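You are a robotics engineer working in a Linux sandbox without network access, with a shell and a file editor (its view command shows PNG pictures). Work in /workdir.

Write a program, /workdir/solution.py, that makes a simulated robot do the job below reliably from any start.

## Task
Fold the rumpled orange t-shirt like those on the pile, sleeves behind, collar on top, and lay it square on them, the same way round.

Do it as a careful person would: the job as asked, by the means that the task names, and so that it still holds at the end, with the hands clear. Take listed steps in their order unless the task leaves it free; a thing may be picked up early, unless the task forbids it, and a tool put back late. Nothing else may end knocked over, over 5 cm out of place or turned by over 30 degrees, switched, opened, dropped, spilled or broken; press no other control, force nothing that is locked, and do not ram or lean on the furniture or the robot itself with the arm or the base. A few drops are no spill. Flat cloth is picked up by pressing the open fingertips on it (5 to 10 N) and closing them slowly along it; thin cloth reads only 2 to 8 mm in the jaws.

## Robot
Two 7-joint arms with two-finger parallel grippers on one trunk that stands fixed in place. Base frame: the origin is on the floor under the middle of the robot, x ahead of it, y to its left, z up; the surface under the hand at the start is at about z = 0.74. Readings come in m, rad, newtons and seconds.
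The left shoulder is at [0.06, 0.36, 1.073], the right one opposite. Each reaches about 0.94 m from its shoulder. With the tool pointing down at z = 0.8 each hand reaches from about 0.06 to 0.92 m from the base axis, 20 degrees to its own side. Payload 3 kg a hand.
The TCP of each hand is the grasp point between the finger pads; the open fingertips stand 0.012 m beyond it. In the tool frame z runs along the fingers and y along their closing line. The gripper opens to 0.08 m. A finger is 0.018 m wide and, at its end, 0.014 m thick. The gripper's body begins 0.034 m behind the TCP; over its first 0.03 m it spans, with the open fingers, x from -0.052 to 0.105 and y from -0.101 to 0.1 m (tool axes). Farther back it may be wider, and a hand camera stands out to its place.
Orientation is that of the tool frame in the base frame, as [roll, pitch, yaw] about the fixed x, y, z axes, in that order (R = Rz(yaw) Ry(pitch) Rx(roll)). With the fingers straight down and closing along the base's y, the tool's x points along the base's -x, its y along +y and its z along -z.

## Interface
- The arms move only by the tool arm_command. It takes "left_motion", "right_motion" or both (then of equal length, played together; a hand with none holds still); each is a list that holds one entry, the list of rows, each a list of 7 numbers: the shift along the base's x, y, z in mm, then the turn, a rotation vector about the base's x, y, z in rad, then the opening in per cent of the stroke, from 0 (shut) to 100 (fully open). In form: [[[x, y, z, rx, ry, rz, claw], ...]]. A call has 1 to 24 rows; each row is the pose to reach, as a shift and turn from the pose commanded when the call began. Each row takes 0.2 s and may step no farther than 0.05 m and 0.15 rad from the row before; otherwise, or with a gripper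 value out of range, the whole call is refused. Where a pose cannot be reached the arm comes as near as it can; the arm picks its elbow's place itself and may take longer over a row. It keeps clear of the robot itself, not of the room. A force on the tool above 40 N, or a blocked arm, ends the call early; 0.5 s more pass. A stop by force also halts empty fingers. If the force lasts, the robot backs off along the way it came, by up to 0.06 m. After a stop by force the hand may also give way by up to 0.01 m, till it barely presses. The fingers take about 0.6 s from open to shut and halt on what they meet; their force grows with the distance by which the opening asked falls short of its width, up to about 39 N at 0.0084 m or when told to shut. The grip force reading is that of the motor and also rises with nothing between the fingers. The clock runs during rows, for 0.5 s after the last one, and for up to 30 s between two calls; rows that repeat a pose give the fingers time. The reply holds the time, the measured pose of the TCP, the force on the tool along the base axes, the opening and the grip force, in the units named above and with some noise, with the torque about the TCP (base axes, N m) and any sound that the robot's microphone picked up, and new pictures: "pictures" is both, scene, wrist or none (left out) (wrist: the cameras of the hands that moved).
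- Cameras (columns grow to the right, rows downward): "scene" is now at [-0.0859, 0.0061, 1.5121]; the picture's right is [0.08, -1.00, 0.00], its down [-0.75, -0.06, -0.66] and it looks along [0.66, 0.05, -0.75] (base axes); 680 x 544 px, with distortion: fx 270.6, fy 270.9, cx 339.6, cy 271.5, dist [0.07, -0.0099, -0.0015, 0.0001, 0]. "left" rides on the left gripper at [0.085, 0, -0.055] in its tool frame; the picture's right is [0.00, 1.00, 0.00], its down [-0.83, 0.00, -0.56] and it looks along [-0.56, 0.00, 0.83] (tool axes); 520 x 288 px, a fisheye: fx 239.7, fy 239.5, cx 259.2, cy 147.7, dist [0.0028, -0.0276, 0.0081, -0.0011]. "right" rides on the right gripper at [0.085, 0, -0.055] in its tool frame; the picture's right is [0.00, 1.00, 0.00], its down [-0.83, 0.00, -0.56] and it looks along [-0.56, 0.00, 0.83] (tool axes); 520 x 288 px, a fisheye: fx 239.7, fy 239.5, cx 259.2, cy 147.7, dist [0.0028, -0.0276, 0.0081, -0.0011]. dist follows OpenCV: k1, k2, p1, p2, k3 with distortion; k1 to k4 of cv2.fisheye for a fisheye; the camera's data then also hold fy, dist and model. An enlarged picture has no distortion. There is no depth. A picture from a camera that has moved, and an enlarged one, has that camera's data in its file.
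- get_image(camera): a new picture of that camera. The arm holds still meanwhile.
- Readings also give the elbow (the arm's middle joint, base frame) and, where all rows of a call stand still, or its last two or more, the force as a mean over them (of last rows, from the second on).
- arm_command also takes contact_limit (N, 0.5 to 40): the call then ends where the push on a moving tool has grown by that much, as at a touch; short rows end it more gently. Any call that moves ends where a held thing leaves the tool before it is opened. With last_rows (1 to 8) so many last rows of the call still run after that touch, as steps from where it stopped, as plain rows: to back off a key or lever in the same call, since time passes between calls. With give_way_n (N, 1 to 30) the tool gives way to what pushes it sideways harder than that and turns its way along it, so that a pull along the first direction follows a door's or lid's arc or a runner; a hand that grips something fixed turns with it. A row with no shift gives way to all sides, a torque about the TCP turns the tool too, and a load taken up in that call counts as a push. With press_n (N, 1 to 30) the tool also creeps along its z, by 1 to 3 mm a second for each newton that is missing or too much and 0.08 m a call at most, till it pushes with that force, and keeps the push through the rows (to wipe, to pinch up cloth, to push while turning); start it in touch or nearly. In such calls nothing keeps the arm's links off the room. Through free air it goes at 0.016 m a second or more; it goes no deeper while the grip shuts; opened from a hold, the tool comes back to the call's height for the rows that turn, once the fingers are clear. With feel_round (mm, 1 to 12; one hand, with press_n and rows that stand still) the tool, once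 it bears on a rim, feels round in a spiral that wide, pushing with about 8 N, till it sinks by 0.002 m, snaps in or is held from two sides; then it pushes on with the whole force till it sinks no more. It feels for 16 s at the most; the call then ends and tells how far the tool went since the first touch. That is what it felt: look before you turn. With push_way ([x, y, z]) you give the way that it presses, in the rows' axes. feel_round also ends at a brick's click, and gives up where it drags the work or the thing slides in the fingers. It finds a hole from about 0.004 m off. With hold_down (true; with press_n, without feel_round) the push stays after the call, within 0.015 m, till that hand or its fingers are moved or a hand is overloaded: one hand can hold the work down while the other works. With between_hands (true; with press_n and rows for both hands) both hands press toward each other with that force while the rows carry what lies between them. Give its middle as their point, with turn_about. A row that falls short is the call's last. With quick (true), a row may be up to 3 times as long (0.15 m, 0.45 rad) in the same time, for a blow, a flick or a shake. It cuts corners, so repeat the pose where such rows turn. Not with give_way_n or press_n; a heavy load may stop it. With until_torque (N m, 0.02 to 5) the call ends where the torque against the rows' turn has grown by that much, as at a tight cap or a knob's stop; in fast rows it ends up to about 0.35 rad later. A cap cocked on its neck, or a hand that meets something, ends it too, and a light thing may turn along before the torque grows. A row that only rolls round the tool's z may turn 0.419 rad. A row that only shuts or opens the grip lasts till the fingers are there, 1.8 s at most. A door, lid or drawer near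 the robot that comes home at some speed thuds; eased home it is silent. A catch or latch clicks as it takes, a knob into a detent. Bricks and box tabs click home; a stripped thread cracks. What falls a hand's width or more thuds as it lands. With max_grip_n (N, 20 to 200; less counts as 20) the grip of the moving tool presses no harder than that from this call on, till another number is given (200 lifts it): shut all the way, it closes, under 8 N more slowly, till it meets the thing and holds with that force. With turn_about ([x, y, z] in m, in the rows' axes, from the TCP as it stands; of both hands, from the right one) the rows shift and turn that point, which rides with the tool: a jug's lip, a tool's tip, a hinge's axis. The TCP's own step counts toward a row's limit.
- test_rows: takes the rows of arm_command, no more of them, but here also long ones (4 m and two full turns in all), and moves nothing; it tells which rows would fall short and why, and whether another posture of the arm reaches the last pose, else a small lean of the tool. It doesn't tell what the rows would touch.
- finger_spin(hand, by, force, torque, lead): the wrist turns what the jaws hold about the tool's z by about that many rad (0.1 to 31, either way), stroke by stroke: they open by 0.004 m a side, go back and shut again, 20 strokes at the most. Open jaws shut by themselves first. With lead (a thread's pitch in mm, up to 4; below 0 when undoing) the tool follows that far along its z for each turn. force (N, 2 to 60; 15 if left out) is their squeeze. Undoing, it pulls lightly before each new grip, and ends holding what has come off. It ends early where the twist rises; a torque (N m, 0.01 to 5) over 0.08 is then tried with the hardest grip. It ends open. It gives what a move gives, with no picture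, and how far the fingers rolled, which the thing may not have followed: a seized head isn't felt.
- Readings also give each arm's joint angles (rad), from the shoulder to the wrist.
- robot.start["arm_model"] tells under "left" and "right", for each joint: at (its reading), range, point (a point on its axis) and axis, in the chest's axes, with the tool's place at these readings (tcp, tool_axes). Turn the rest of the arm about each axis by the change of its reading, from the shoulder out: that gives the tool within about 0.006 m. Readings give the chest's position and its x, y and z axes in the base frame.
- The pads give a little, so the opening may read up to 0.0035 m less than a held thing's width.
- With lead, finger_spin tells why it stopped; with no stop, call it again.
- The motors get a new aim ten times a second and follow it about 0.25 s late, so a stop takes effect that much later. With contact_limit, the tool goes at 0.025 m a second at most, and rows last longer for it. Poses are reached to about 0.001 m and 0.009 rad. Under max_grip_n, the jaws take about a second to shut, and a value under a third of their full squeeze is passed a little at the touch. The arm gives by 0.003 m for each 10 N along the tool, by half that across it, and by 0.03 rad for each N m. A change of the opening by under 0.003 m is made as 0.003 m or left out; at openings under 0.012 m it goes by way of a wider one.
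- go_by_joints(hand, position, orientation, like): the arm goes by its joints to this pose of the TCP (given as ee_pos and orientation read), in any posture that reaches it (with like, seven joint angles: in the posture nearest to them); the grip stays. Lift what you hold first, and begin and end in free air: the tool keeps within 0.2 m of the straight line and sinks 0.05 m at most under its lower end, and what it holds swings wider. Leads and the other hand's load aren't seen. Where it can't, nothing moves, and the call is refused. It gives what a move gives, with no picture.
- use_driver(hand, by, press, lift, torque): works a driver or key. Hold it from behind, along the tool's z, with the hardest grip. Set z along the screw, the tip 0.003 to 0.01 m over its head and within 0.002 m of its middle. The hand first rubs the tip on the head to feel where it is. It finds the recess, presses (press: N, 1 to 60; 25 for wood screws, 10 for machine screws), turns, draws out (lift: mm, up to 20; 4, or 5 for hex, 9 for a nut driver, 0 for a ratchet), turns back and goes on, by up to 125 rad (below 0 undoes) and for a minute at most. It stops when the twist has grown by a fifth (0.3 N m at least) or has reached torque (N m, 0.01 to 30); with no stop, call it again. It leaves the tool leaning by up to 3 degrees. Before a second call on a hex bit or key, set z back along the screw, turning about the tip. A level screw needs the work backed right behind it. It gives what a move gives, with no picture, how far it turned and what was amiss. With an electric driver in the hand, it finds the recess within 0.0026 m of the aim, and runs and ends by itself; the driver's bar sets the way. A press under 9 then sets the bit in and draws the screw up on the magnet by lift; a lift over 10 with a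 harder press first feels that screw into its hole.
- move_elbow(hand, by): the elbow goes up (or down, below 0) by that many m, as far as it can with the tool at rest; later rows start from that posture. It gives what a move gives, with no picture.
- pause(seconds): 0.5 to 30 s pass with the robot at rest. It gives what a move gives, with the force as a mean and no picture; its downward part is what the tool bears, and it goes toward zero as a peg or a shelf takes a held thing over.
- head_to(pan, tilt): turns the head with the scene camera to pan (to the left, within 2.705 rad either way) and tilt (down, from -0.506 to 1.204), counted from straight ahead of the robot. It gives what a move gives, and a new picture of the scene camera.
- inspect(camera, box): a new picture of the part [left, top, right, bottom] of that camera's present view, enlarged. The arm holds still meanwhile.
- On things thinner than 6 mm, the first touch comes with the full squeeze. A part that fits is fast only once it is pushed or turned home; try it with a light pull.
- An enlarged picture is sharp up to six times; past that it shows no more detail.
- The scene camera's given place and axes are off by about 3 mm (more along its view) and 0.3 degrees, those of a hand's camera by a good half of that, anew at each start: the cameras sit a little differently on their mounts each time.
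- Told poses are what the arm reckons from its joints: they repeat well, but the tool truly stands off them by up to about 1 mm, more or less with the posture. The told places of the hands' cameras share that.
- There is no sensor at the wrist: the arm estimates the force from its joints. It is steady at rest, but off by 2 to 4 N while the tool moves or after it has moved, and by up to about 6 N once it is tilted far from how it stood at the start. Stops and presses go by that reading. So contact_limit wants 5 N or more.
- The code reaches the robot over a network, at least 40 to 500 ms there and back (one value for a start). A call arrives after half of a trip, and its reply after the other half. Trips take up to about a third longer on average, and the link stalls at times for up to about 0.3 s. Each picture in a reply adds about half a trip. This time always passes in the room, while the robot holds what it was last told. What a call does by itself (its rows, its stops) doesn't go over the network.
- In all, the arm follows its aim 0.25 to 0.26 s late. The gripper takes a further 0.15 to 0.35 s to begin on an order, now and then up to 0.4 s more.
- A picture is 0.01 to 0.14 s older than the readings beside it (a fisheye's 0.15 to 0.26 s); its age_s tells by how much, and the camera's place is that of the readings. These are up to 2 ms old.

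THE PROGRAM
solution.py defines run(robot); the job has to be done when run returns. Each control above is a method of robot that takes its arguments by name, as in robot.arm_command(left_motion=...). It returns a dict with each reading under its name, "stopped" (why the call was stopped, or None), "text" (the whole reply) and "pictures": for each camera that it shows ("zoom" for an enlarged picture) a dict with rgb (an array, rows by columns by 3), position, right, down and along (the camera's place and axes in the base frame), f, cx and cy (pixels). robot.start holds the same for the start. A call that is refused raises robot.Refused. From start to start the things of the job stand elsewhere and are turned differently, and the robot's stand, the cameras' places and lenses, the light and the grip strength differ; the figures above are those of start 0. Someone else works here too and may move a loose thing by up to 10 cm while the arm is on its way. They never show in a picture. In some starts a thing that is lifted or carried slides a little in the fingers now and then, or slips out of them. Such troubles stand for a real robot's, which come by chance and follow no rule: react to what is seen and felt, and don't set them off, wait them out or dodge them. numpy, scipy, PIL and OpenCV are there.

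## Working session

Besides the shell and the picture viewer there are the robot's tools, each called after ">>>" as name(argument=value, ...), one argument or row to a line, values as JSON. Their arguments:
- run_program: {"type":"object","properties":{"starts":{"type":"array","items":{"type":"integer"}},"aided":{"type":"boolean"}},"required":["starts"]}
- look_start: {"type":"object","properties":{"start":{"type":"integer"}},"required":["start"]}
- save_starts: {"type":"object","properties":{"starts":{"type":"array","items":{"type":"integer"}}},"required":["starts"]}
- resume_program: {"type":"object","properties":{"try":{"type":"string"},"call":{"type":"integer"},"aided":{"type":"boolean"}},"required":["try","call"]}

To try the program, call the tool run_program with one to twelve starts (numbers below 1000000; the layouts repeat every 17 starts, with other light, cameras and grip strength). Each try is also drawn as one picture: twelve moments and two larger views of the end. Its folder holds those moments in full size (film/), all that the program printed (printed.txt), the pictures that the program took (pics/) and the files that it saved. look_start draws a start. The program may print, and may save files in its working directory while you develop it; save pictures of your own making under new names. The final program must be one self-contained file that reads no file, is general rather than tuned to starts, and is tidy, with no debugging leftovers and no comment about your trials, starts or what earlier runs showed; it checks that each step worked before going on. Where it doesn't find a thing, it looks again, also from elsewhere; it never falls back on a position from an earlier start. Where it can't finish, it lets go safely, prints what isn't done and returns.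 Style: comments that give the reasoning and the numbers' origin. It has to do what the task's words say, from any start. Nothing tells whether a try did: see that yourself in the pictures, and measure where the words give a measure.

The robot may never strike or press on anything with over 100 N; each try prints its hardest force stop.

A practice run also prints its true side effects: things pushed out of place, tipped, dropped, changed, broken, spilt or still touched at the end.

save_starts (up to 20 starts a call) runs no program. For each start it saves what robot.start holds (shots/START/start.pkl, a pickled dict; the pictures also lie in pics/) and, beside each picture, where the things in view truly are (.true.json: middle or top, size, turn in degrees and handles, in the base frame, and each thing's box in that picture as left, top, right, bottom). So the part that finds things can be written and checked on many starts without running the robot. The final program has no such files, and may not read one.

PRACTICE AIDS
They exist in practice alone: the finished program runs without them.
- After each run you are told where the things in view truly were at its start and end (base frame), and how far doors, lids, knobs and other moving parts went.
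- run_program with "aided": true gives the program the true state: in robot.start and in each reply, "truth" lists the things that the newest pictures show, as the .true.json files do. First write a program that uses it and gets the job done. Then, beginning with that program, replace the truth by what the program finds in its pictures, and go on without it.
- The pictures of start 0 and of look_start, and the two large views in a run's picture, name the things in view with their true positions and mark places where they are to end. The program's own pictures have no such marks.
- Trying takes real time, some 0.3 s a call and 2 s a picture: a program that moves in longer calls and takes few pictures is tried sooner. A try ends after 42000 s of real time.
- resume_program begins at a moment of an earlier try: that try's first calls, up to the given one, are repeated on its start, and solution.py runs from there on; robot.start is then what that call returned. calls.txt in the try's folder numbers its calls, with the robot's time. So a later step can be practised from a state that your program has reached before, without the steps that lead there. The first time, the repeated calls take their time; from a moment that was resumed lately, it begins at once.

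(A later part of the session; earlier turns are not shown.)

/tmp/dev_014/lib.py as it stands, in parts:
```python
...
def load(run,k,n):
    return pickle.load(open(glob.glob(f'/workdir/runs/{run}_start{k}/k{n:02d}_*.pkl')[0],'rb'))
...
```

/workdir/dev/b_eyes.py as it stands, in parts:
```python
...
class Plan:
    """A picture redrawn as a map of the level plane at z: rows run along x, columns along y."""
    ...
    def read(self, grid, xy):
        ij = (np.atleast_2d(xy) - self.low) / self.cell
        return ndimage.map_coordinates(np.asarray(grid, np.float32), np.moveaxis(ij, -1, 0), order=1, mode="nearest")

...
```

```bash
cd /workdir; awk '/keep 25/,/keep 29/' runs/038_start95/full.txt | cut -c1-330 | head -70
```

```text
   keep 25 look [([0.59, -0.361], -114.0, 0), ([0.587, -0.356], -116.0, 0)]
   sleeve 4.5
   hem 16.1
   rope length 0.443
HOLD ends -0.18  
[5438s t=416.5] 13 rows   | l [0.4461, 0.2733, 0.7647] err=1 yaw=0.43 lean=0.00 F=[-2.9, 0.5, 0.7] gap=0.0364 g=0.1 q=[0.1, 0.3, 0.1, 2.7, -0.2, 0.1, 0.8] | r [0.5172, -0.1326, 0.764] err=1 yaw=0.02 lean=0.00 F=[-0.2, 0.8, -0.3] gap=0.035 g=0.1 q=[0.7, 0.5, -0.2, 2.3, 0.3, 0.3, 0.2]
      T [[0.507, 0.264, 0.754], [0.5, 0.246, 0.744], [0.535, 0.09, 0.768], [0.399, 0.064, 0.763]] [0.507, -0.14, 0.764] 0.45 0.785
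[5469s t=418.6] 4 rows {'press_n': 8, 'push_way': [0, 0, -1]}  | l [0.4463, 0.2736, 0.7567] err=8 yaw=0.43 lean=0.00 F=[-2.3, 1.0, 2.2] gap=0.0356 g=0.2 q=[0.1, 0.4, 0.1, 2.7, -0.2, 0.1, 0.8] | r [0.5179, -0.1323, 0.7544] err=10 yaw=0.02 lean=0.00 F=[-1.4, -1.5, 7.7] gap=0.0347 g=0.1 q=[0.7, 0.5, -0.2, 2.3, 0.3, 0.3, 0.2]
      T [[0.506, 0.265, 0.752], [0.5, 0.246, 0.744], [0.534, 0.088, 0.768], [0.399, 0.064, 0.763]] [0.509, -0.137, 0.765] 0.45 0.785
[5495s t=420.3] 4 rows {'press_n': 8, 'push_way': [0, 0, -1]}  | l [0.4467, 0.2736, 0.7557] err=1 yaw=0.43 lean=0.00 F=[-4.0, 1.9, 8.6] gap=0.0353 g=0.0 q=[0.1, 0.4, 0.1, 2.7, -0.2, 0.1, 0.8] | r [0.5179, -0.132, 0.7544] err=0 yaw=0.02 lean=0.01 F=[-1.0, -2.0, 7.8] gap=0.0347 g=0.0 q=[0.7, 0.5, -0.2, 2.3, 0.3, 0.3, 0.2]
      T [[0.506, 0.266, 0.752], [0.5, 0.246, 0.743], [0.534, 0.088, 0.768], [0.399, 0.064, 0.763]] [0.509, -0.137, 0.765] 0.45 0.785
   thickness {'left': 3.4, 'right': 2.1} {'left': 0.1, 'right': 0.09}
[5533s t=422.7] 8 rows   | l [0.4503, 0.2649, 0.755] err=1 yaw=0.43 lean=0.01 F=[-1.9, 1.4, 7.8] gap=0.0034 g=5.9 q=[0.1, 0.4, 0.1, 2.7, -0.2, 0.1, 0.8] | r [0.5181, -0.1236, 0.7543] err=1 yaw=0.02 lean=0.01 F=[-0.2, -2.0, 8.0] gap=0.0022 g=7.5 q=[0.7, 0.5, -0.2, 2.3, 0.3, 0.3, 0.2]
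      T [[0.505, 0.268, 0.75], [0.5, 0.248, 0.744], [0.536, 0.079, 0.762], [0.398, 0.064, 0.763]] [0.507, -0.119, 0.771] 0.45 0.785
[5555s t=424.1] 3 rows   | l [0.4488, 0.2655, 0.8722] err=3 yaw=0.43 lean=0.00 F=[-2.8, 2.0, 0.0] gap=0.0034 g=4.9 q=[0.0, -0.0, 0.2, 2.7, 0.0, 0.4, 0.7] | r [0.5163, -0.1241, 0.8705] err=4 yaw=0.01 lean=0.00 F=[-1.6, -0.2, -0.1] gap=0.0022 g=7.5 q=[0.8, 0.2, -0.3, 2.3, 0.1, 0.6, 0.4]
      T [[0.491, 0.274, 0.831], [0.474, 0.255, 0.786], [0.538, 0.062, 0.763], [0.39, 0.065, 0.796]] [0.506, -0.117, 0.882] 0.38 0.883
[5593s t=426.5] 8 rows   | l [0.5952, 0.2376, 1.1737] err=2 yaw=0.25 lean=0.00 F=[-2.5, -0.1, 0.9] gap=0.0034 g=5.5 q=[0.0, -0.0, 0.2, 1.9, 0.0, 1.3, 0.5] | r [0.5947, -0.1561, 1.173] err=1 yaw=-0.16 lean=0.00 F=[-0.2, 0.2, -0.7] gap=0.0022 g=7.3 q=[0.7, 0.0, -0.3, 1.8, 0.0, 1.3, 0.5]
      T [[0.627, 0.245, 1.127], [0.624, 0.212, 0.98], [0.664, -0.136, 0.967], [0.514, 0.051, 1.082]] [0.585, -0.148, 1.184] 0.29 1.186
[5656s t=430.1] 9 rows {'contact_limit': 6} NOT DONE | l [0.5948, 0.294, 1.1725] err=26 yaw=0.25 lean=0.00 F=[-1.5, -1.1, -0.1] gap=0.0034 g=6.8 q=[-0.0, -0.1, 0.1, 1.9, 0.0, 1.3, 0.4] | r [0.5934, -0.2158, 1.1718] err=24 yaw=-0.16 lean=0.00 F=[-0.1, 4.6, -1.0] gap=0.0028 g=9.3 q=[0.7, -0.0, -0.4, 1.8, -0.0, 1.3, 0.4]
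   !! stopped in row 8 (right hand): the force on the tool changed by as much as was asked; the commanded pose now lies on the row's line, as far along as the tool got | stopped in row 8 (right hand): the force on the tool changed by as much as was asked; the commanded pose now lies on the row's line, as far along as the tool go
      T [[0.626, 0.266, 1.141], [0.613, 0.134, 0.97], [0.615, -0.136, 0.996], [0.567, 0.043, 1.195]] [0.586, -0.203, 1.186] 0.24 1.195
[5763s t=434.5] 18 rows   | l [0.4329, 0.2893, 0.7645] err=1 yaw=0.25 lean=0.00 F=[-1.3, -1.2, 1.3] gap=0.0031 g=4.4 q=[0.1, 0.3, 0.0, 2.7, -0.1, 0.1, 0.5] | r [0.4339, -0.2097, 0.7653] err=1 yaw=-0.16 lean=0.00 F=[-0.2, 3.2, -0.8] gap=0.0025 g=8.9 q=[0.6, 0.4, -0.2, 2.7, 0.4, 0.1, 0.3]
      T [[0.472, 0.263, 0.745], [0.61, 0.138, 0.742], [0.604, -0.12, 0.748], [0.386, 0.043, 0.781]] [0.426, -0.198, 0.778] 0.54 0.794
[5915s t=439.3] 19 rows   | l [0.5507, 0.3812, 1.0998] err=1 yaw=-0.50 lean=0.00 F=[-1.4, 1.7, 0.1] gap=0.0361 g=0.1 q=[0.0, -0.2, -0.0, 2.2, -0.0, 1.1, -0.5] | r [0.5505, -0.3798, 1.0997] err=1 yaw=0.50 lean=0.00 F=[0.3, -0.7, -0.8] gap=0.0356 g=0.1 q=[0.7, -0.3, -0.7, 2.2, -0.2, 1.1, -0.4]
      T [[0.423, -0.209, 0.745], [0.596, -0.195, 0.742], [0.592, -0.306, 0.883], [0.451, -0.327, 0.865]] [0.527, -0.362, 1.105] 0.27 1.111
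   elbow right [0.717, -0.257, -0.707, 2.208, -0.187, 1.134, -0.398]
   elbow now [0.716, -0.257, -0.705, 2.21, -0.188, 1.134, -0.394] None t: 440.4
left_ee_pos: [0.5504, 0.3811, 1.0997]
left_orientation: [3.136, -0.005, 2.642]
left_wrist_force: [-1.4, 1.8, 0.0]
left_moment: [-0.29, 0.02, -0.01]
left_finger_gap: 0.0361
left_grip_force: 0.
   untwist right [-0.005, -0.192, -0.031, 2.213, -0.01, 1.119, -0.534]
   keep 26 look [([0.59, -0.361], -114.0, 0), ([0.587, -0.356], -116.0, 0)]
   sleeve 2.5
   hem 12.8
HOLD rope 0  sleeve
ROPE right [ 0.754 -0.386] [ 0.27 -0.96]
[6126s t=447.3] 12 rows   | r [0.7584, -0.4007, 0.7672] err=1 yaw=0.28 lean=0.00 F=[-0.8, -0.2, 0.4] gap=0.0356 g=0.0 q=[-0.0, 0.9, -0.0, 1.5, 0.0, 0.7, -0.4]
      T [[0.424, -0.21, 0.745], [0.597, -0.2, 0.742], [0.631, -0.343, 0.783], [0.48, -0.395, 0.804]] [0.675, -0.508, 0.742] 0.46 0.83
[6197s t=449.0] 4 rows {'press_n': 8, 'push_way': [0, 0, -1]}  | r [0.7578, -0.4012, 0.7523] err=15 yaw=0.28 lean=0.00 F=[-0.1, 0.2, 1.1] gap=0.0356 g=0.1 q=[-0.0, 0.9, -0.0, 1.5, 0.0, 0.7, -0.4]
      T [[0.424, -0.21, 0.745], [0.597, -0.2, 0.742], [0.631, -0.343, 0.783], [0.48, -0.395, 0.804]] [0.675, -0.508, 0.742] 0.46 0.83
[6286s t=450.6] 4 rows {'press_n': 8, 'push_way': [0, 0, -1]}  | r [0.7581, -0.4019, 0.7519] err=1 yaw=0.28 lean=0.01 F=[-3.4, -0.2, 7.8] gap=0.0356 g=0.2 q=[-0.0, 0.9, -0.0, 1.5, 0.0, 0.7, -0.4]
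      T [[0.424, -0.21, 0.745], [0.597, -0.2, 0.742], [0.631, -0.343, 0.783], [0.48, -0.395, 0.804]] [0.675, -0.508, 0.742] 0.46 0.83
   thickness {'right': -0.4} {'right': 0.04}
[6378s t=453.2] 9 rows   | r [0.7603, -0.409, 0.7519] err=3 yaw=0.28 lean=0.00 F=[0.0, 3.0, 3.0] gap=0.0 g=23.5 q=[-0.0, 0.9, -0.0, 1.5, 0.0, 0.7, -0.4]
      T [[0.424, -0.21, 0.745], [0.597, -0.2, 0.742], [0.631, -0.343, 0.783], [0.48, -0.395, 0.804]] [0.675, -0.508, 0.742] 0.46 0.83
   REPINCH right
[6409s t=455.4] 7 rows   | r [0.7603, -0.4094, 0.766] err=1 yaw=0.28 lean=0.00 F=[-0.1, -0.3, 1.0] gap=0.0361 g=0.1 q=[-0.0, 0.9, -0.0, 1.5, 0.0, 0.7, -0.4]
      T [[0.424, -0.21, 0.745], [0.597, -0.2, 0.742], [0.631, -0.343, 0.783], [0.48, -0.395, 0.804]] [0.675, -0.508, 0.742] 0.46 0.83
[6435s t=457.1] 4 rows {'press_n': 8, 'push_way': [0, 0, -1]}  | r [0.7603, -0.4095, 0.7546] err=11 yaw=0.28 lean=0.00 F=[0.1, 0.4, 0.4] gap=0.0361 g=0.1 q=[-0.0, 0.9, -0.0, 1.5, 0.0, 0.7, -0.4]
      T [[0.424, -0.21, 0.745], [0.597, -0.2, 0.742], [0.631, -0.343, 0.783], [0.48, -0.395, 0.804]] [0.675, -0.508, 0.742] 0.46 0.83
[6478s t=458.7] 4 rows {'press_n': 8, 'push_way': [0, 0, -1]}  | r [0.7603, -0.4093, 0.7519] err=3 yaw=0.28 lean=0.00 F=[-4.5, -0.5, 8.4] gap=0.0361 g=0.9 q=[-0.0, 0.9, -0.0, 1.5, 0.0, 0.7, -0.4]
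      T [[0.424, -0.21, 0.745], [0.597, -0.2, 0.742], [0.63, -0.343, 0.783], [0.48, -0.395, 0.804]] [0.675, -0.508, 0.742] 0.46 0.83
   thickness {'right': -0.4} {'right': 0.04}
[6548s t=461.3] 9 rows   | r [0.7628, -0.4172, 0.7521] err=3 yaw=0.28 lean=0.00 F=[-1.6, 2.8, 2.8] gap=0.0 g=22.4 q=[-0.1, 0.9, -0.0, 1.5, 0.0, 0.7, -0.4]
      T [[0.424, -0.21, 0.745], [0.597, -0.2, 0.742], [0.63, -0.343, 0.783], [0.48, -0.395, 0.804]] [0.675, -0.508, 0.742] 0.46 0.83
MISHAP the cloth isn't in the jaws
[6604s t=466.5] 19 rows   | l [0.5501, 0.3792, 1.1008] err=1 yaw=-0.50 lean=0.00 F=[-2.9, 1.0, 0.8] gap=0.0361 g=0.0 q=[0.0, -0.2, -0.0, 2.2, -0.0, 1.1, -0.5] | r [0.5502, -0.3815, 1.0993] err=2 yaw=0.50 lean=0.00 F=[-1.3, 0.8, -0.3] gap=0.037 g=0.1 q=[-0.0, -0.2, -0.0, 2.2, 0.0, 1.1, -0.5]
      T [[0.424, -0.21, 0.745], [0.597, -0.2, 0.742], [0.63, -0.343, 0.783], [0.48, -0.395, 0.804]] [0.675, -0.508, 0.742] 0.46 0.83
   keep 27 look [([0.59, -0.361], -114.0, 0), ([0.587, -0.356], -116.0, 0)]
   sleeve 3.2
   hem 16.7
HOLD rope 0  
[6620s t=472.5] 20 rows   | l [0.5574, -0.1838, 1.043] err=1 yaw=-2.93 lean=0.37 F=[-0.6, 0.9, 1.7] gap=0.0742 g=0.2 q=[0.6, 0.5, 0.4, 1.5, -0.5, 0.9, -1.8]
      T [[0.424, -0.21, 0.745], [0.597, -0.2, 0.742], [0.63, -0.343, 0.783], [0.48, -0.395, 0.804]] [0.675, -0.508, 0.742] 0.46 0.83
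[6624s t=474.2] 4 rows  NOT DONE | l [0.5653, -0.2199, 1.0413] err=49 yaw=-3.30 lean=0.42 F=[3.7, 23.6, 2.7] gap=0.0781 g=0.1 q=[0.6, 0.6, 0.4, 1.4, -0.6, 0.9, -1.9]
   !! None | left hand out of reach, approached as far as the arm can: row 2 (row 2: the arm would meet the other arm; short by 0.014 m and 0.07 rad)
      T [[0.424, -0.21, 0.745], [0.597, -0.2, 0.742], [0.63, -0.343, 0.783], [0.48, -0.395, 0.804]] [0.675, -0.508, 0.742] 0.46 0.83
```

```bash
cd /workdir; python3 -c "
import cv2,numpy as np
d='runs/038_start90/'
a=[cv2.imread(d+f) for f in ['pics/264_scene.png','pics/265_zoom.png','pics/283_right.png','pics/292_scene.png','film/09_513s.png','film/10_551s.png']]
t=[]
for im in a:
    s=min(640/im.shape[1],520/im.shape[0]); im=cv2.resize(im,None,fx=s,fy=s); b=np.zeros((520,640,3),np.uint8); b[:im.shape[0],:im.shape[1]]=im; t.append(b)
cv2.imwrite('pics/a.png',np.vstack([np.hstack(t[:3]),np.hstack(t[3:])]))
"; awk '/keep 33/,0' runs/038_start90/full.txt | cut -c1-260 | head -70
```

```text
   keep 33 look [([0.588, -0.512], -114.0, 0), ([0.585, -0.507], -116.0, 0)]
   sleeve 2.4
   hem 15.0
HOLD rope 0  sleeve
MISHAP the cloth's tip is out of reach
[7674s t=522.8] 11 rows   | l [0.5495, 0.3656, 1.1002] err=1 yaw=-0.50 lean=0.00 F=[-0.8, 1.4, -1.1] gap=0.0365 g=0.0 q=[-0.3, -0.2, 0.3, 2.2, 0.1, 1.1, -0.6] | r [0.55, -0.3803, 1.0997] err=0 yaw=0.50 lean=0.00 F=[0.4, 2.8, -0.2] gap=0.0357 g=0.0 q=[0.1, -0.2
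      T [[0.585, -0.325, 0.757], [0.556, -0.319, 0.757], [0.562, -0.417, 0.93], [0.543, -0.289, 0.834]] [0.522, -0.371, 1.049] 0.1 1.114
   keep 34 look [([0.588, -0.512], -114.0, 0), ([0.585, -0.507], -116.0, 0)]
   sleeve 5.3
   hem 16.0
HOLD rope 0  
[7775s t=528.8] 20 rows   | l [0.5293, -0.1718, 1.0507] err=1 yaw=-2.96 lean=0.32 F=[-1.6, 1.9, -0.9] gap=0.0694 g=0.1 q=[0.3, 0.5, 0.7, 1.7, -0.5, 0.8, -1.8]
      T [[0.585, -0.325, 0.757], [0.556, -0.319, 0.757], [0.561, -0.417, 0.93], [0.541, -0.287, 0.835]] [0.522, -0.371, 1.049] 0.1 1.114
[7801s t=530.2] 7 rows  NOT DONE | l [0.5377, -0.2309, 1.044] err=104 yaw=-3.70 lean=0.42 F=[-0.9, 0.2, -2.6] gap=0.0765 g=0.2 q=[0.3, 0.6, 0.7, 1.6, -0.6, 0.8, -2.0]
   !! stopped in row 4 (left hand): the force on the tool passed its limit at 49 N (the readings are from after the stop); the commanded pose is now the measured one | left hand out of reach, approached as far as the arm can: row 4 (row 4: the arm would meet t
      T [[0.585, -0.326, 0.758], [0.556, -0.32, 0.758], [0.558, -0.43, 0.926], [0.53, -0.289, 0.836]] [0.52, -0.386, 1.047] 0.11 1.112
MISHAP stopped in row 4 (left hand): the force on the tool passed its limit at 49 N (the readings are from after the stop); the commanded pose is now the measured one
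[7909s t=536.2] 24 rows  NOT DONE | l [0.5456, 0.126, 1.1039] err=3 yaw=-1.70 lean=0.17 F=[-0.6, 0.1, -1.1] gap=0.0309 g=0.1 q=[-0.2, -0.1, 0.6, 2.2, 0.2, 1.0, -1.4] | r [0.5487, -0.4124, 1.1252] err=15 yaw=0.50 lean=0.00 F=[-0.4, 1.4, -1.6] gap=0.0338 g=0.0 q
   !! None | stops so far: 1, the hardest at 49 N
      T [[0.591, -0.386, 0.744], [0.598, -0.414, 0.783], [0.555, -0.452, 0.955], [0.536, -0.326, 0.858]] [0.523, -0.406, 1.074] 0.1 1.14
[7970s t=539.3] 12 rows   | r [0.5491, -0.3801, 1.0998] err=1 yaw=0.50 lean=0.00 F=[-1.4, 0.1, -0.2] gap=0.0357 g=0.0 q=[0.1, -0.2, -0.1, 2.2, -0.0, 1.1, -0.5]
      T [[0.592, -0.386, 0.744], [0.597, -0.412, 0.784], [0.55, -0.412, 0.927], [0.515, -0.288, 0.833]] [0.521, -0.365, 1.049] 0.12 1.114
[8082s t=544.5] 20 rows   | l [0.5504, 0.3657, 1.0999] err=1 yaw=-0.50 lean=0.00 F=[-0.5, 1.9, -1.0] gap=0.037 g=0.0 q=[-0.5, -0.2, 0.5, 2.2, 0.1, 1.1, -0.6]
      T [[0.592, -0.386, 0.744], [0.597, -0.412, 0.784], [0.55, -0.418, 0.928], [0.521, -0.298, 0.83]] [0.521, -0.368, 1.049] 0.12 1.114
[8178s t=548.0] 11 rows   | r [0.55, -0.3805, 1.1005] err=1 yaw=0.50 lean=0.00 F=[1.7, 1.2, 0.0] gap=0.0357 g=0.1 q=[0.1, -0.2, -0.1, 2.2, -0.0, 1.1, -0.5]
      T [[0.593, -0.385, 0.744], [0.596, -0.411, 0.784], [0.55, -0.419, 0.929], [0.52, -0.294, 0.832]] [0.522, -0.368, 1.05] 0.12 1.114
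[8317s t=551.4] 11 rows   | l [0.5493, 0.3661, 1.1003] err=1 yaw=-0.50 lean=0.00 F=[-0.6, 1.1, -0.8] gap=0.0358 g=0.1 q=[-0.5, -0.2, 0.5, 2.2, 0.1, 1.1, -0.6]
      T [[0.593, -0.385, 0.744], [0.596, -0.411, 0.784], [0.55, -0.419, 0.929], [0.523, -0.295, 0.831]] [0.522, -0.367, 1.05] 0.12 1.115
   keep 35 look [([0.588, -0.512], -114.0, 0), ([0.585, -0.507], -116.0, 0)]
   sleeve 5.2
   hem 14.8
HOLD rope 0  
[8391s t=554.3] 5 rows   | r [0.6242, -0.3687, 1.0347] err=1 yaw=0.50 lean=0.42 F=[-0.1, 0.2, -1.5] gap=0.08 g=0.0 q=[0.1, 0.3, -0.1, 1.7, -0.2, 1.5, -0.4]
      T [[0.595, -0.387, 0.744], [0.596, -0.411, 0.784], [0.589, -0.39, 0.864], [0.547, -0.273, 0.773]] [0.578, -0.333, 0.985] 0.16 1.05
   keep 36 tip [([0.588, -0.512], -114.0, 0), ([0.585, -0.507], -116.0, 0)]
ROPE right [ 0.718 -0.388] [ 0.48 -0.88]
[8451s t=557.1] 9 rows   | r [0.7252, -0.4019, 0.767] err=1 yaw=0.50 lean=0.00 F=[-0.4, 0.9, 1.3] gap=0.036 g=0.1 q=[-0.0, 0.8, -0.0, 1.7, 0.0, 0.6, -0.6]
      T [[0.597, -0.387, 0.743], [0.595, -0.409, 0.778], [0.709, -0.433, 0.75], [0.562, -0.258, 0.742]] [0.708, -0.399, 0.753] 0.26 0.827
[8490s t=558.7] 4 rows {'press_n': 8, 'push_way': [0, 0, -1]}  | r [0.7253, -0.4022, 0.7617] err=5 yaw=0.50 lean=0.00 F=[-0.3, 1.4, 3.5] gap=0.036 g=0.2 q=[-0.0, 0.8, -0.0, 1.7, 0.0, 0.6, -0.6]
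      T [[0.597, -0.387, 0.743], [0.595, -0.409, 0.778], [0.709, -0.434, 0.749], [0.562, -0.258, 0.742]] [0.708, -0.399, 0.749] 0.26 0.827
[8523s t=560.2] 4 rows {'press_n': 8, 'push_way': [0, 0, -1]}  | r [0.726, -0.4024, 0.761] err=1 yaw=0.50 lean=0.00 F=[-1.0, 1.6, 6.9] gap=0.036 g=0.2 q=[-0.0, 0.8, -0.0, 1.7, 0.0, 0.6, -0.6]
      T [[0.597, -0.387, 0.743], [0.595, -0.409, 0.778], [0.709, -0.434, 0.749], [0.562, -0.258, 0.743]] [0.708, -0.399, 0.747] 0.26 0.827
   thickness {'right': 8.9} {'right': 0.02}
[8580s t=562.5] 8 rows   | r [0.7304, -0.4085, 0.7611] err=2 yaw=0.50 lean=0.00 F=[-0.7, 1.2, 9.5] gap=0.0064 g=25.1 q=[-0.1, 0.8, -0.0, 1.7, 0.0, 0.6, -0.6]
      T [[0.598, -0.389, 0.743], [0.596, -0.41, 0.778], [0.714, -0.43, 0.756], [0.584, -0.252, 0.746]] [0.718, -0.416, 0.748] 0.26 0.825
[8610s t=563.8] 3 rows   | r [0.7285, -0.41, 0.8847] err=6 yaw=0.50 lean=0.00 F=[1.4, 0.6, -1.0] gap=0.0061 g=23.3 q=[-0.1, 0.6, -0.0, 1.7, 0.0, 0.8, -0.6]
      T [[0.602, -0.395, 0.743], [0.599, -0.413, 0.779], [0.726, -0.459, 0.798], [0.643, -0.262, 0.744]] [0.715, -0.417, 0.872] 0.23 0.912
[8714s t=569.3] 24 rows   | r [0.5474, 0.0498, 0.9142] err=2 yaw=0.50 lean=0.10 F=[0.2, 2.4, 1.6] gap=0.0061 g=22.8 q=[0.6, 0.4, 0.2, 2.0, -0.1, 0.7, 0.3]
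      T [[0.679, -0.014, 0.744], [0.709, 0.054, 0.76], [0.563, 0.003, 0.827], [0.598, 0.086, 0.747]] [0.535, 0.044, 0.899] 0.18 0.941
[8755s t=571.0] 5 rows   | r [0.408, 0.0499, 0.7724] err=0 yaw=0.50 lean=0.00 F=[3.1, 2.8, 0.6] gap=0.0061 g=23.3 q=[0.7, 0.5, 0.1, 2.2, -0.2, 0.4, 0.5]
      T [[0.664, -0.017, 0.745], [0.685, 0.04, 0.764], [0.47, 0.009, 0.785], [0.579, 0.082, 0.75]] [0.394, 0.043, 0.758] 0.27 0.803
[8854s t=577.1] 23 rows   | r [0.5496, -0.3797, 1.0995] err=1 yaw=0.50 lean=0.00 F=[-0.5, 1.4, -0.8] gap=0.037 g=0.0 q=[0.2, -0.2, -0.2, 2.2, -0.0, 1.1, -0.5]
      T [[0.6, -0.32, 0.744], [0.562, -0.303, 0.753], [0.563, -0.388, 0.928], [0.495, -0.391, 0.818]] [0.525, -0.352, 1.049] 0.13 1.116
   keep 37 look [([0.588, -0.512], -114.0, 0), ([0.585, -0.507], -116.0, 0)]
   sleeve 5.2
   hem 15.6
HOLD rope 0  
MISHAP the cloth's tip is out of reach
[8909s t=581.7] 11 rows   | l [0.5502, 0.366, 1.0998] err=0 yaw=-0.50 lean=0.00 F=[-0.7, 0.6, -0.5] gap=0.0358 g=0.0 q=[-0.5, -0.2, 0.4, 2.2, 0.1, 1.1, -0.6] | r [0.5496, -0.3797, 1.1] err=1 yaw=0.50 lean=0.00 F=[-0.5, 1.2, 1.0] gap=0.036 g=0.0 q=[0.2, -0.2, -
      T [[0.599, -0.331, 0.744], [0.57, -0.318, 0.752], [0.562, -0.393, 0.928], [0.493, -0.383, 0.819]] [0.528, -0.348, 1.049] 0.13 1.116
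   keep 38 look [([0.588, -0.512], -114.0, 0), ([0.585, -0.507], -116.0, 0)]
   sleeve 4.9
   hem 15.4
HOLD rope 0  
MISHAP the cloth's tip is out of reach
[8961s t=586.4] 11 rows   | l [0.5504, 0.3661, 1.1003] err=0 yaw=-0.50 lean=0.00 F=[-0.4, 1.4, -0.5] gap=0.0358 g=0.1 q=[-0.5, -0.2, 0.4, 2.2, 0.1, 1.1, -0.6] | r [0.5501, -0.3798, 1.1] err=0 yaw=0.50 lean=0.00 F=[2.8, 1.3, 0.3] gap=0.036 g=0.1 q=[0.2, -0.2, -
      T [[0.599, -0.331, 0.744], [0.571, -0.321, 0.749], [0.563, -0.394, 0.927], [0.496, -0.383, 0.819]] [0.528, -0.349, 1.049] 0.13 1.116
NOT DONE the shirt could not be spread out
[8993s t=589.8] 11 rows   | l [0.5499, 0.3663, 1.0997] err=1 yaw=-0.50 lean=0.00 F=[0.3, 1.7, 0.0] gap=0.0358 g=0.0 q=[-0.5, -0.2, 0.4, 2.2, 0.1, 1.1, -0.6]
      T [[0.599, -0.331, 0.744], [0.571, -0.321, 0.749], [0.564, -0.394, 0.927], [0.496, -0.383, 0.819]] [0.528, -0.349, 1.05] 0.14 1.116
```

View /workdir/pics/a.png

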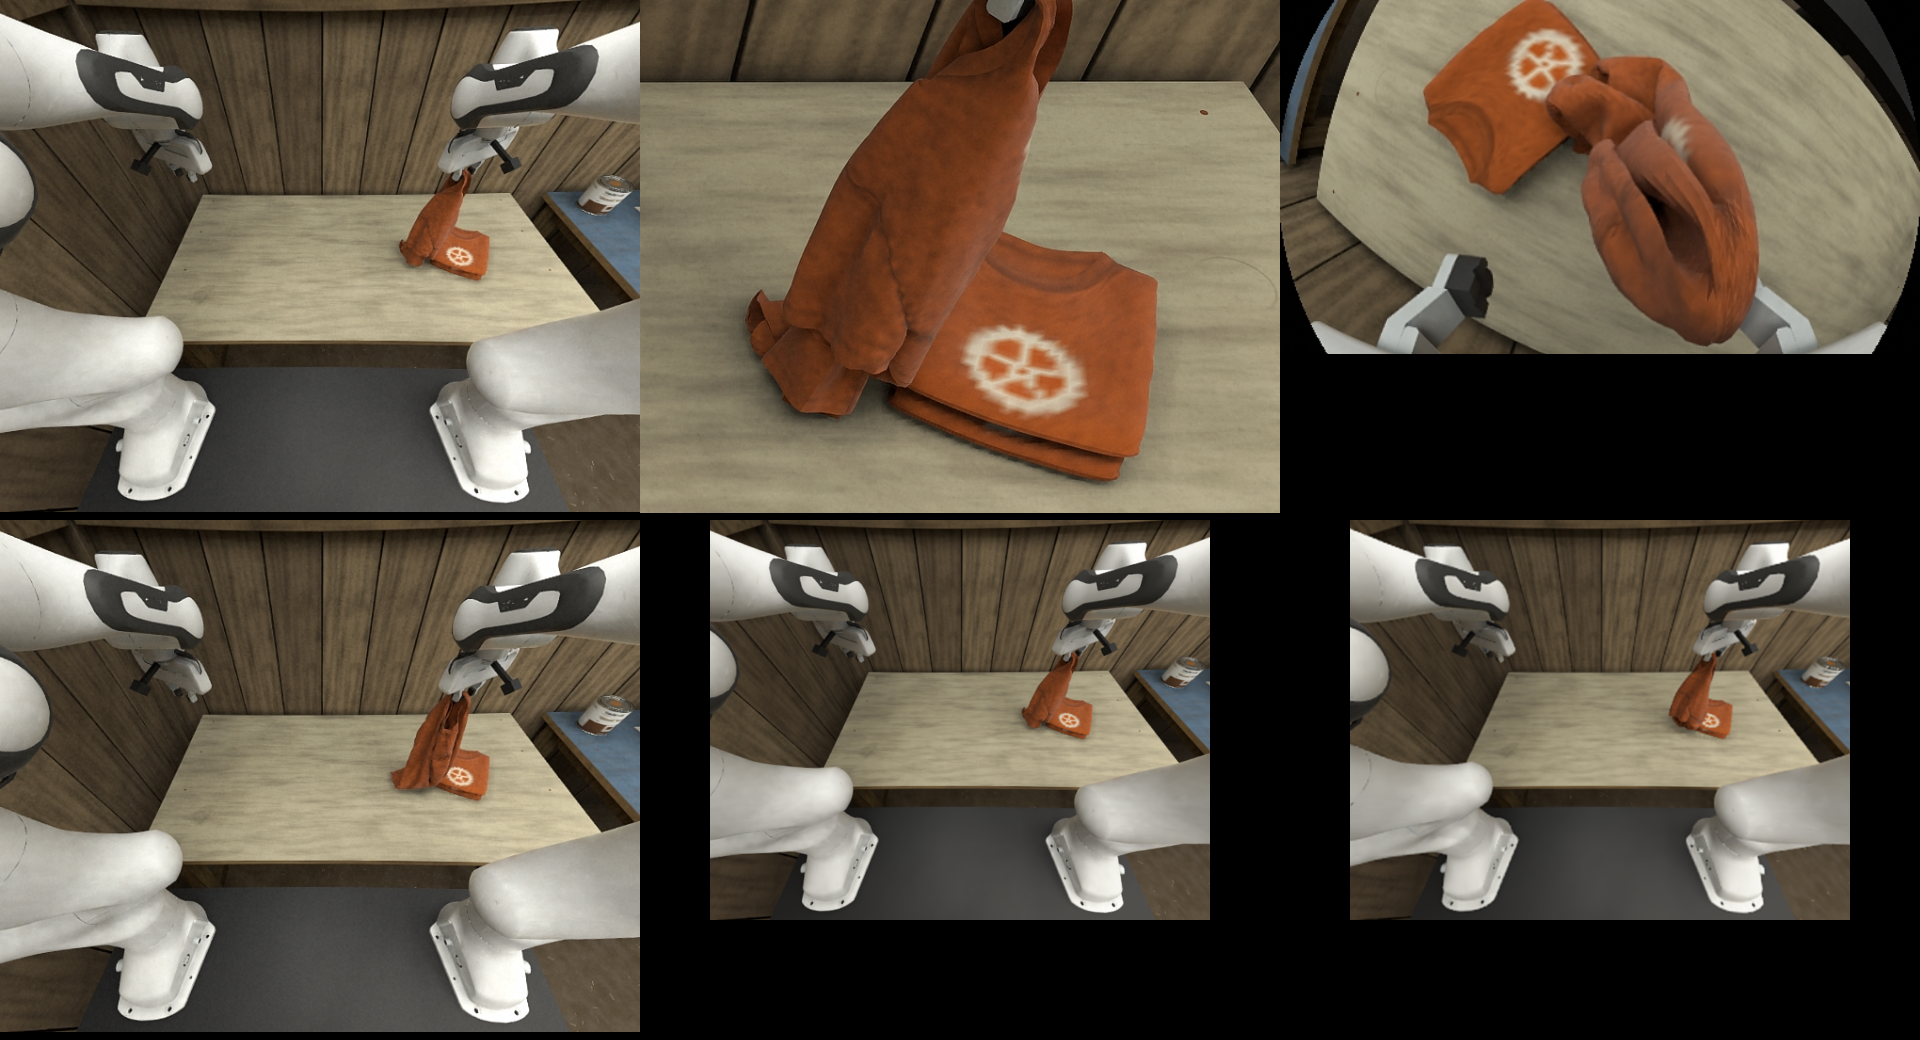

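```bash
cd /workdir; python3 - <<'E'
import glob,re,numpy as np
R=[]
for f in sorted(glob.glob('runs/0[23]*_start*/full.txt')):
    L=open(f).read().split('\n')
    for i,l in enumerate(L):
        m=re.match(r'ROPE (\w+) \[\s*(\S+)\s+(\S+?)\s*\]',l)
        if m:
            nxt=' '.join(L[i+1:i+8]); R.append((m[1],float(m[2]),float(m[3]),'!!' in nxt,f[5:16]))
print(len(R))
print(sorted([r for r in R if r[0]=='left'],key=lambda r:r[2])[:14])
print(sorted([r for r in R if r[0]=='right'],key=lambda r:-r[2])[:6])
E
grep -h -B1 "would meet" runs/03*/full.txt | cut -c1-210 | head -40
```

```text
209
[('left', 0.463, -0.338, False, '024_start18'), ('left', 0.521, -0.318, True, '035_start51'), ('left', 0.531, -0.284, True, '035_start65'), ('left', 0.546, -0.277, True, '035_start64'), ('left', 0.544, -0.258, True, '035_start67'), ('left', 0.636, -0.222, False, '035_start53'), ('left', 0.38, -0.216, False, '038_start95'), ('left', 0.517, -0.212, False, '035_start74'), ('left', 0.656, -0.211, False, '035_start61'), ('left', 0.538, -0.141, False, '035_start67'), ('left', 0.538, -0.14, False, '037_start84'), ('left', 0.537, -0.139, False, '030_start50'), ('left', 0.538, -0.137, False, '024_start33'), ('left', 0.641, -0.109, False, '037_start87')]
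[('right', 0.779, -0.015, False, '024_start27'), ('right', 0.825, -0.079, False, '036_start62'), ('right', 0.522, -0.165, False, '038_start91'), ('right', 0.606, -0.184, False, '037_start87'), ('right', 0.705, -0.19, False, '035_start58'), ('right', 0.578, -0.202, False, '037_start80')]
hang 0 0.45 (0.045, 'every row is in reach') (0.05, 'every row is in reach') (0.055, 'every row is in reach') (0.06, 'every row is in reach') (0.065, 'every row is in reach') (0.07, 'every row is in reach')
land 0.25 0 (0.045, 'left hand would fall short: row 3 (row 3: the arm would meet the other arm; short by 0.038 m and 0.087 rad; an') (0.05, 'left hand would fall short: row 3 (row 3: the arm would meet the oth
land 0.25 0.1 (0.045, 'left hand would fall short: row 3 (row 3: the arm would meet the other arm; short by 0.025 m and 0.017 rad; an') (0.05, 'left hand would fall short: row 3 (row 3: the arm would meet the o
land 0.25 0.2 (0.045, 'every row is in reach') (0.05, 'left hand would fall short: row 3 (row 3: the arm would meet the other arm; short by 0.006 m and 0.0 rad; anot') (0.055, 'every row is in reach') (0.06, 'e
--
land 0.25 0.45 (0.045, 'every row is in reach') (0.05, 'every row is in reach') (0.055, 'every row is in reach') (0.06, 'every row is in reach') (0.065, 'every row is in reach') (0.07, 'every row is in reach')
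land 0.55 0 (0.045, 'left hand would fall short: row 3 (row 3: the arm would meet the other arm; short by 0.02 m and 0.07 rad; anot') (0.05, 'left hand would fall short: row 3 (row 3: the arm would meet the oth
--
[4147s t=250.0] 20 rows  NOT DONE | l [0.5076, -0.3017, 0.9238] err=115 yaw=-0.98 lean=0.28 F=[0.0, 0.7, -2.1] gap=0.0342 g=0.0 q=[0.7, 0.9, 0.4, 1.3, -0.4, 0.8, 0.2]
   !! None | left hand out of reach, approached as far as the arm can: row 16 (row 16: the arm would meet the other arm; short by 0.026 m and 0.017 rad)
--
[4790s t=399.9] 19 rows  NOT DONE | l [0.5311, -0.2651, 0.9234] err=111 yaw=-1.33 lean=0.12 F=[1.0, 0.2, 2.4] gap=0.0347 g=0.1 q=[0.7, 0.9, 0.4, 1.2, -0.3, 1.0, -0.3]
   !! None | left hand out of reach, approached as far as the arm can: row 15 (row 15: the arm would meet the other arm; short by 0.016 m and 0.017 rad)
--
[3926s t=274.1] 19 rows  NOT DONE | l [0.5153, -0.2602, 0.9254] err=116 yaw=-1.60 lean=0.10 F=[-0.2, 0.3, -0.5] gap=0.0342 g=0.0 q=[0.7, 0.8, 0.3, 1.2, -0.2, 1.0, -0.6]
   !! None | left hand out of reach, approached as far as the arm can: row 15 (row 15: the arm would meet the other arm; short by 0.025 m and 0.035 rad)
--
[4697s t=377.9] 18 rows  NOT DONE | l [0.529, -0.2491, 0.917] err=108 yaw=-1.77 lean=0.03 F=[0.0, -1.2, 0.5] gap=0.0351 g=0.1 q=[0.8, 0.9, 0.2, 1.1, -0.2, 1.1, -0.8]
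   !! None | left hand out of reach, approached as far as the arm can: row 14 (row 14: the arm would meet the other arm; short by 0.007 m and 0.017 rad)
--
[7801s t=530.2] 7 rows  NOT DONE | l [0.5377, -0.2309, 1.044] err=104 yaw=-3.70 lean=0.42 F=[-0.9, 0.2, -2.6] gap=0.0765 g=0.2 q=[0.3, 0.6, 0.7, 1.6, -0.6, 0.8, -2.0]
   !! stopped in row 4 (left hand): the force on the tool passed its limit at 49 N (the readings are from after the stop); the commanded pose is now the measured one | left hand out of reach, approached as far 
--
[6624s t=474.2] 4 rows  NOT DONE | l [0.5653, -0.2199, 1.0413] err=49 yaw=-3.30 lean=0.42 F=[3.7, 23.6, 2.7] gap=0.0781 g=0.1 q=[0.6, 0.6, 0.4, 1.4, -0.6, 0.9, -1.9]
   !! None | left hand out of reach, approached as far as the arm can: row 2 (row 2: the arm would meet the other arm; short by 0.014 m and 0.07 rad)
```

```bash
cd /workdir/dev; cat lib.py; cat ../runs/038_start90/pics/264_scene.json | head -40; head -5 ../runs/038_start90/calls.txt; sed -n 255,268p ../runs/038_start90/calls.txt | cut -c1-150
```

```text
# offline access to the current program's perception
import os,sys,pickle,glob,re
os.chdir('/tmp/w')
src=''.join(open('/workdir/dev/'+f).read() for f in ('a_head.py','log.py','b_eyes.py','c_hands.py','d_job.py'))
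exec(src,globals())
def DEV(*a):
    if VERBOSE: print(*a)
VERBOSE=True
def load(run,k,n):
    return pickle.load(open(glob.glob(f'/workdir/runs/{run}_start{k}/k{n:02d}_*.pkl')[0],'rb'))
def save(im,name='a'): cv2.imwrite(f'/workdir/pics/{name}.png',np.ascontiguousarray(im[...,::-1]))
{"position": [-0.0867, -0.0002, 1.5105], "right": [-0.0015, -1.0, 0.0], "down": [-0.7628, 0.0012, -0.6466], "along": [0.6466, -0.001, -0.7628], "f": 283.9, "cx": 339.6, "cy": 271.5, "fy": 284.2, "dist": [0.07, -0.0099, -0.0015, 0.0001, 0], "model": "radial", "age_s": 0.029}1 1.2 s head_to
2 3.3 s arm_command
3 3.5 s get_image
4 5.9 s arm_command
5 10.4 s arm_command
255 577.3 s get_image
256 577.6 s inspect
257 581.7 s arm_command
258 581.9 s get_image
259 582.2 s inspect
260 586.4 s arm_command
261 589.8 s arm_command
262 593.2 s arm_command
263 596.6 s arm_command
264 600.1 s arm_command
```

```bash
cd /workdir/dev; cat > t28.py <<'E'
import sys; sys.path.insert(0,'/workdir/dev')
from lib import *
import json
R=[]
for f in sorted(glob.glob('/workdir/runs/03[5-8]_start*/pics/*_scene.png')):
    cam={k:(np.array(v) if isinstance(v,list) else v) for k,v in json.load(open(f[:-3]+'json')).items()}
    cam['rgb']=cv2.imread(f)[...,::-1].copy()
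    if abs(cam['along'][1])>0.02: continue
    s=[]
    for y in (.37,-.38):
        p=np.array([.55,y]); s.append(Plan(cam,1.1-0.04,p-0.04,p+0.04,0.004).orange.mean())
    R.append((max(s),np.round(s,2),f[14:]))
R.sort(key=lambda r:-r[0]); print(len(R))
for r in R[:30]: print(r[1],r[2])
E
python3 t28.py
```

```text
907
[0.   0.79] 038_start90/pics/295_scene.png
[0.   0.78] 038_start90/pics/292_scene.png
[0.   0.69] 038_start90/pics/264_scene.png
[0.   0.68] 038_start90/pics/267_scene.png
[0.   0.66] 038_start90/pics/280_scene.png
[0.  0.6] 038_start90/pics/270_scene.png
[0.   0.44] 038_start95/pics/218_scene.png
[0.02 0.  ] 036_start78/pics/101_scene.png
[0.02 0.  ] 036_start78/pics/085_scene.png
[0.02 0.  ] 036_start78/pics/049_scene.png
[0.02 0.  ] 036_start78/pics/064_scene.png
[0.01 0.  ] 036_start78/pics/034_scene.png
[0.01 0.  ] 036_start78/pics/077_scene.png
[0.01 0.  ] 036_start78/pics/017_scene.png
[0. 0.] 036_start78/pics/093_scene.png
[0. 0.] 036_start78/pics/109_scene.png
[0. 0.] 036_start78/pics/003_scene.png
[0. 0.] 035_start51/pics/001_scene.png
[0. 0.] 035_start51/pics/003_scene.png
[0. 0.] 035_start51/pics/017_scene.png
[0. 0.] 035_start51/pics/032_scene.png
[0. 0.] 035_start51/pics/046_scene.png
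[0. 0.] 035_start51/pics/058_scene.png
[0. 0.] 035_start51/pics/067_scene.png
[0. 0.] 035_start51/pics/076_scene.png
[0. 0.] 035_start51/pics/086_scene.png
[0. 0.] 035_start51/pics/094_scene.png
[0. 0.] 035_start51/pics/117_scene.png
[0. 0.] 035_start51/pics/121_scene.png
[0. 0.] 035_start51/pics/136_scene.png
```

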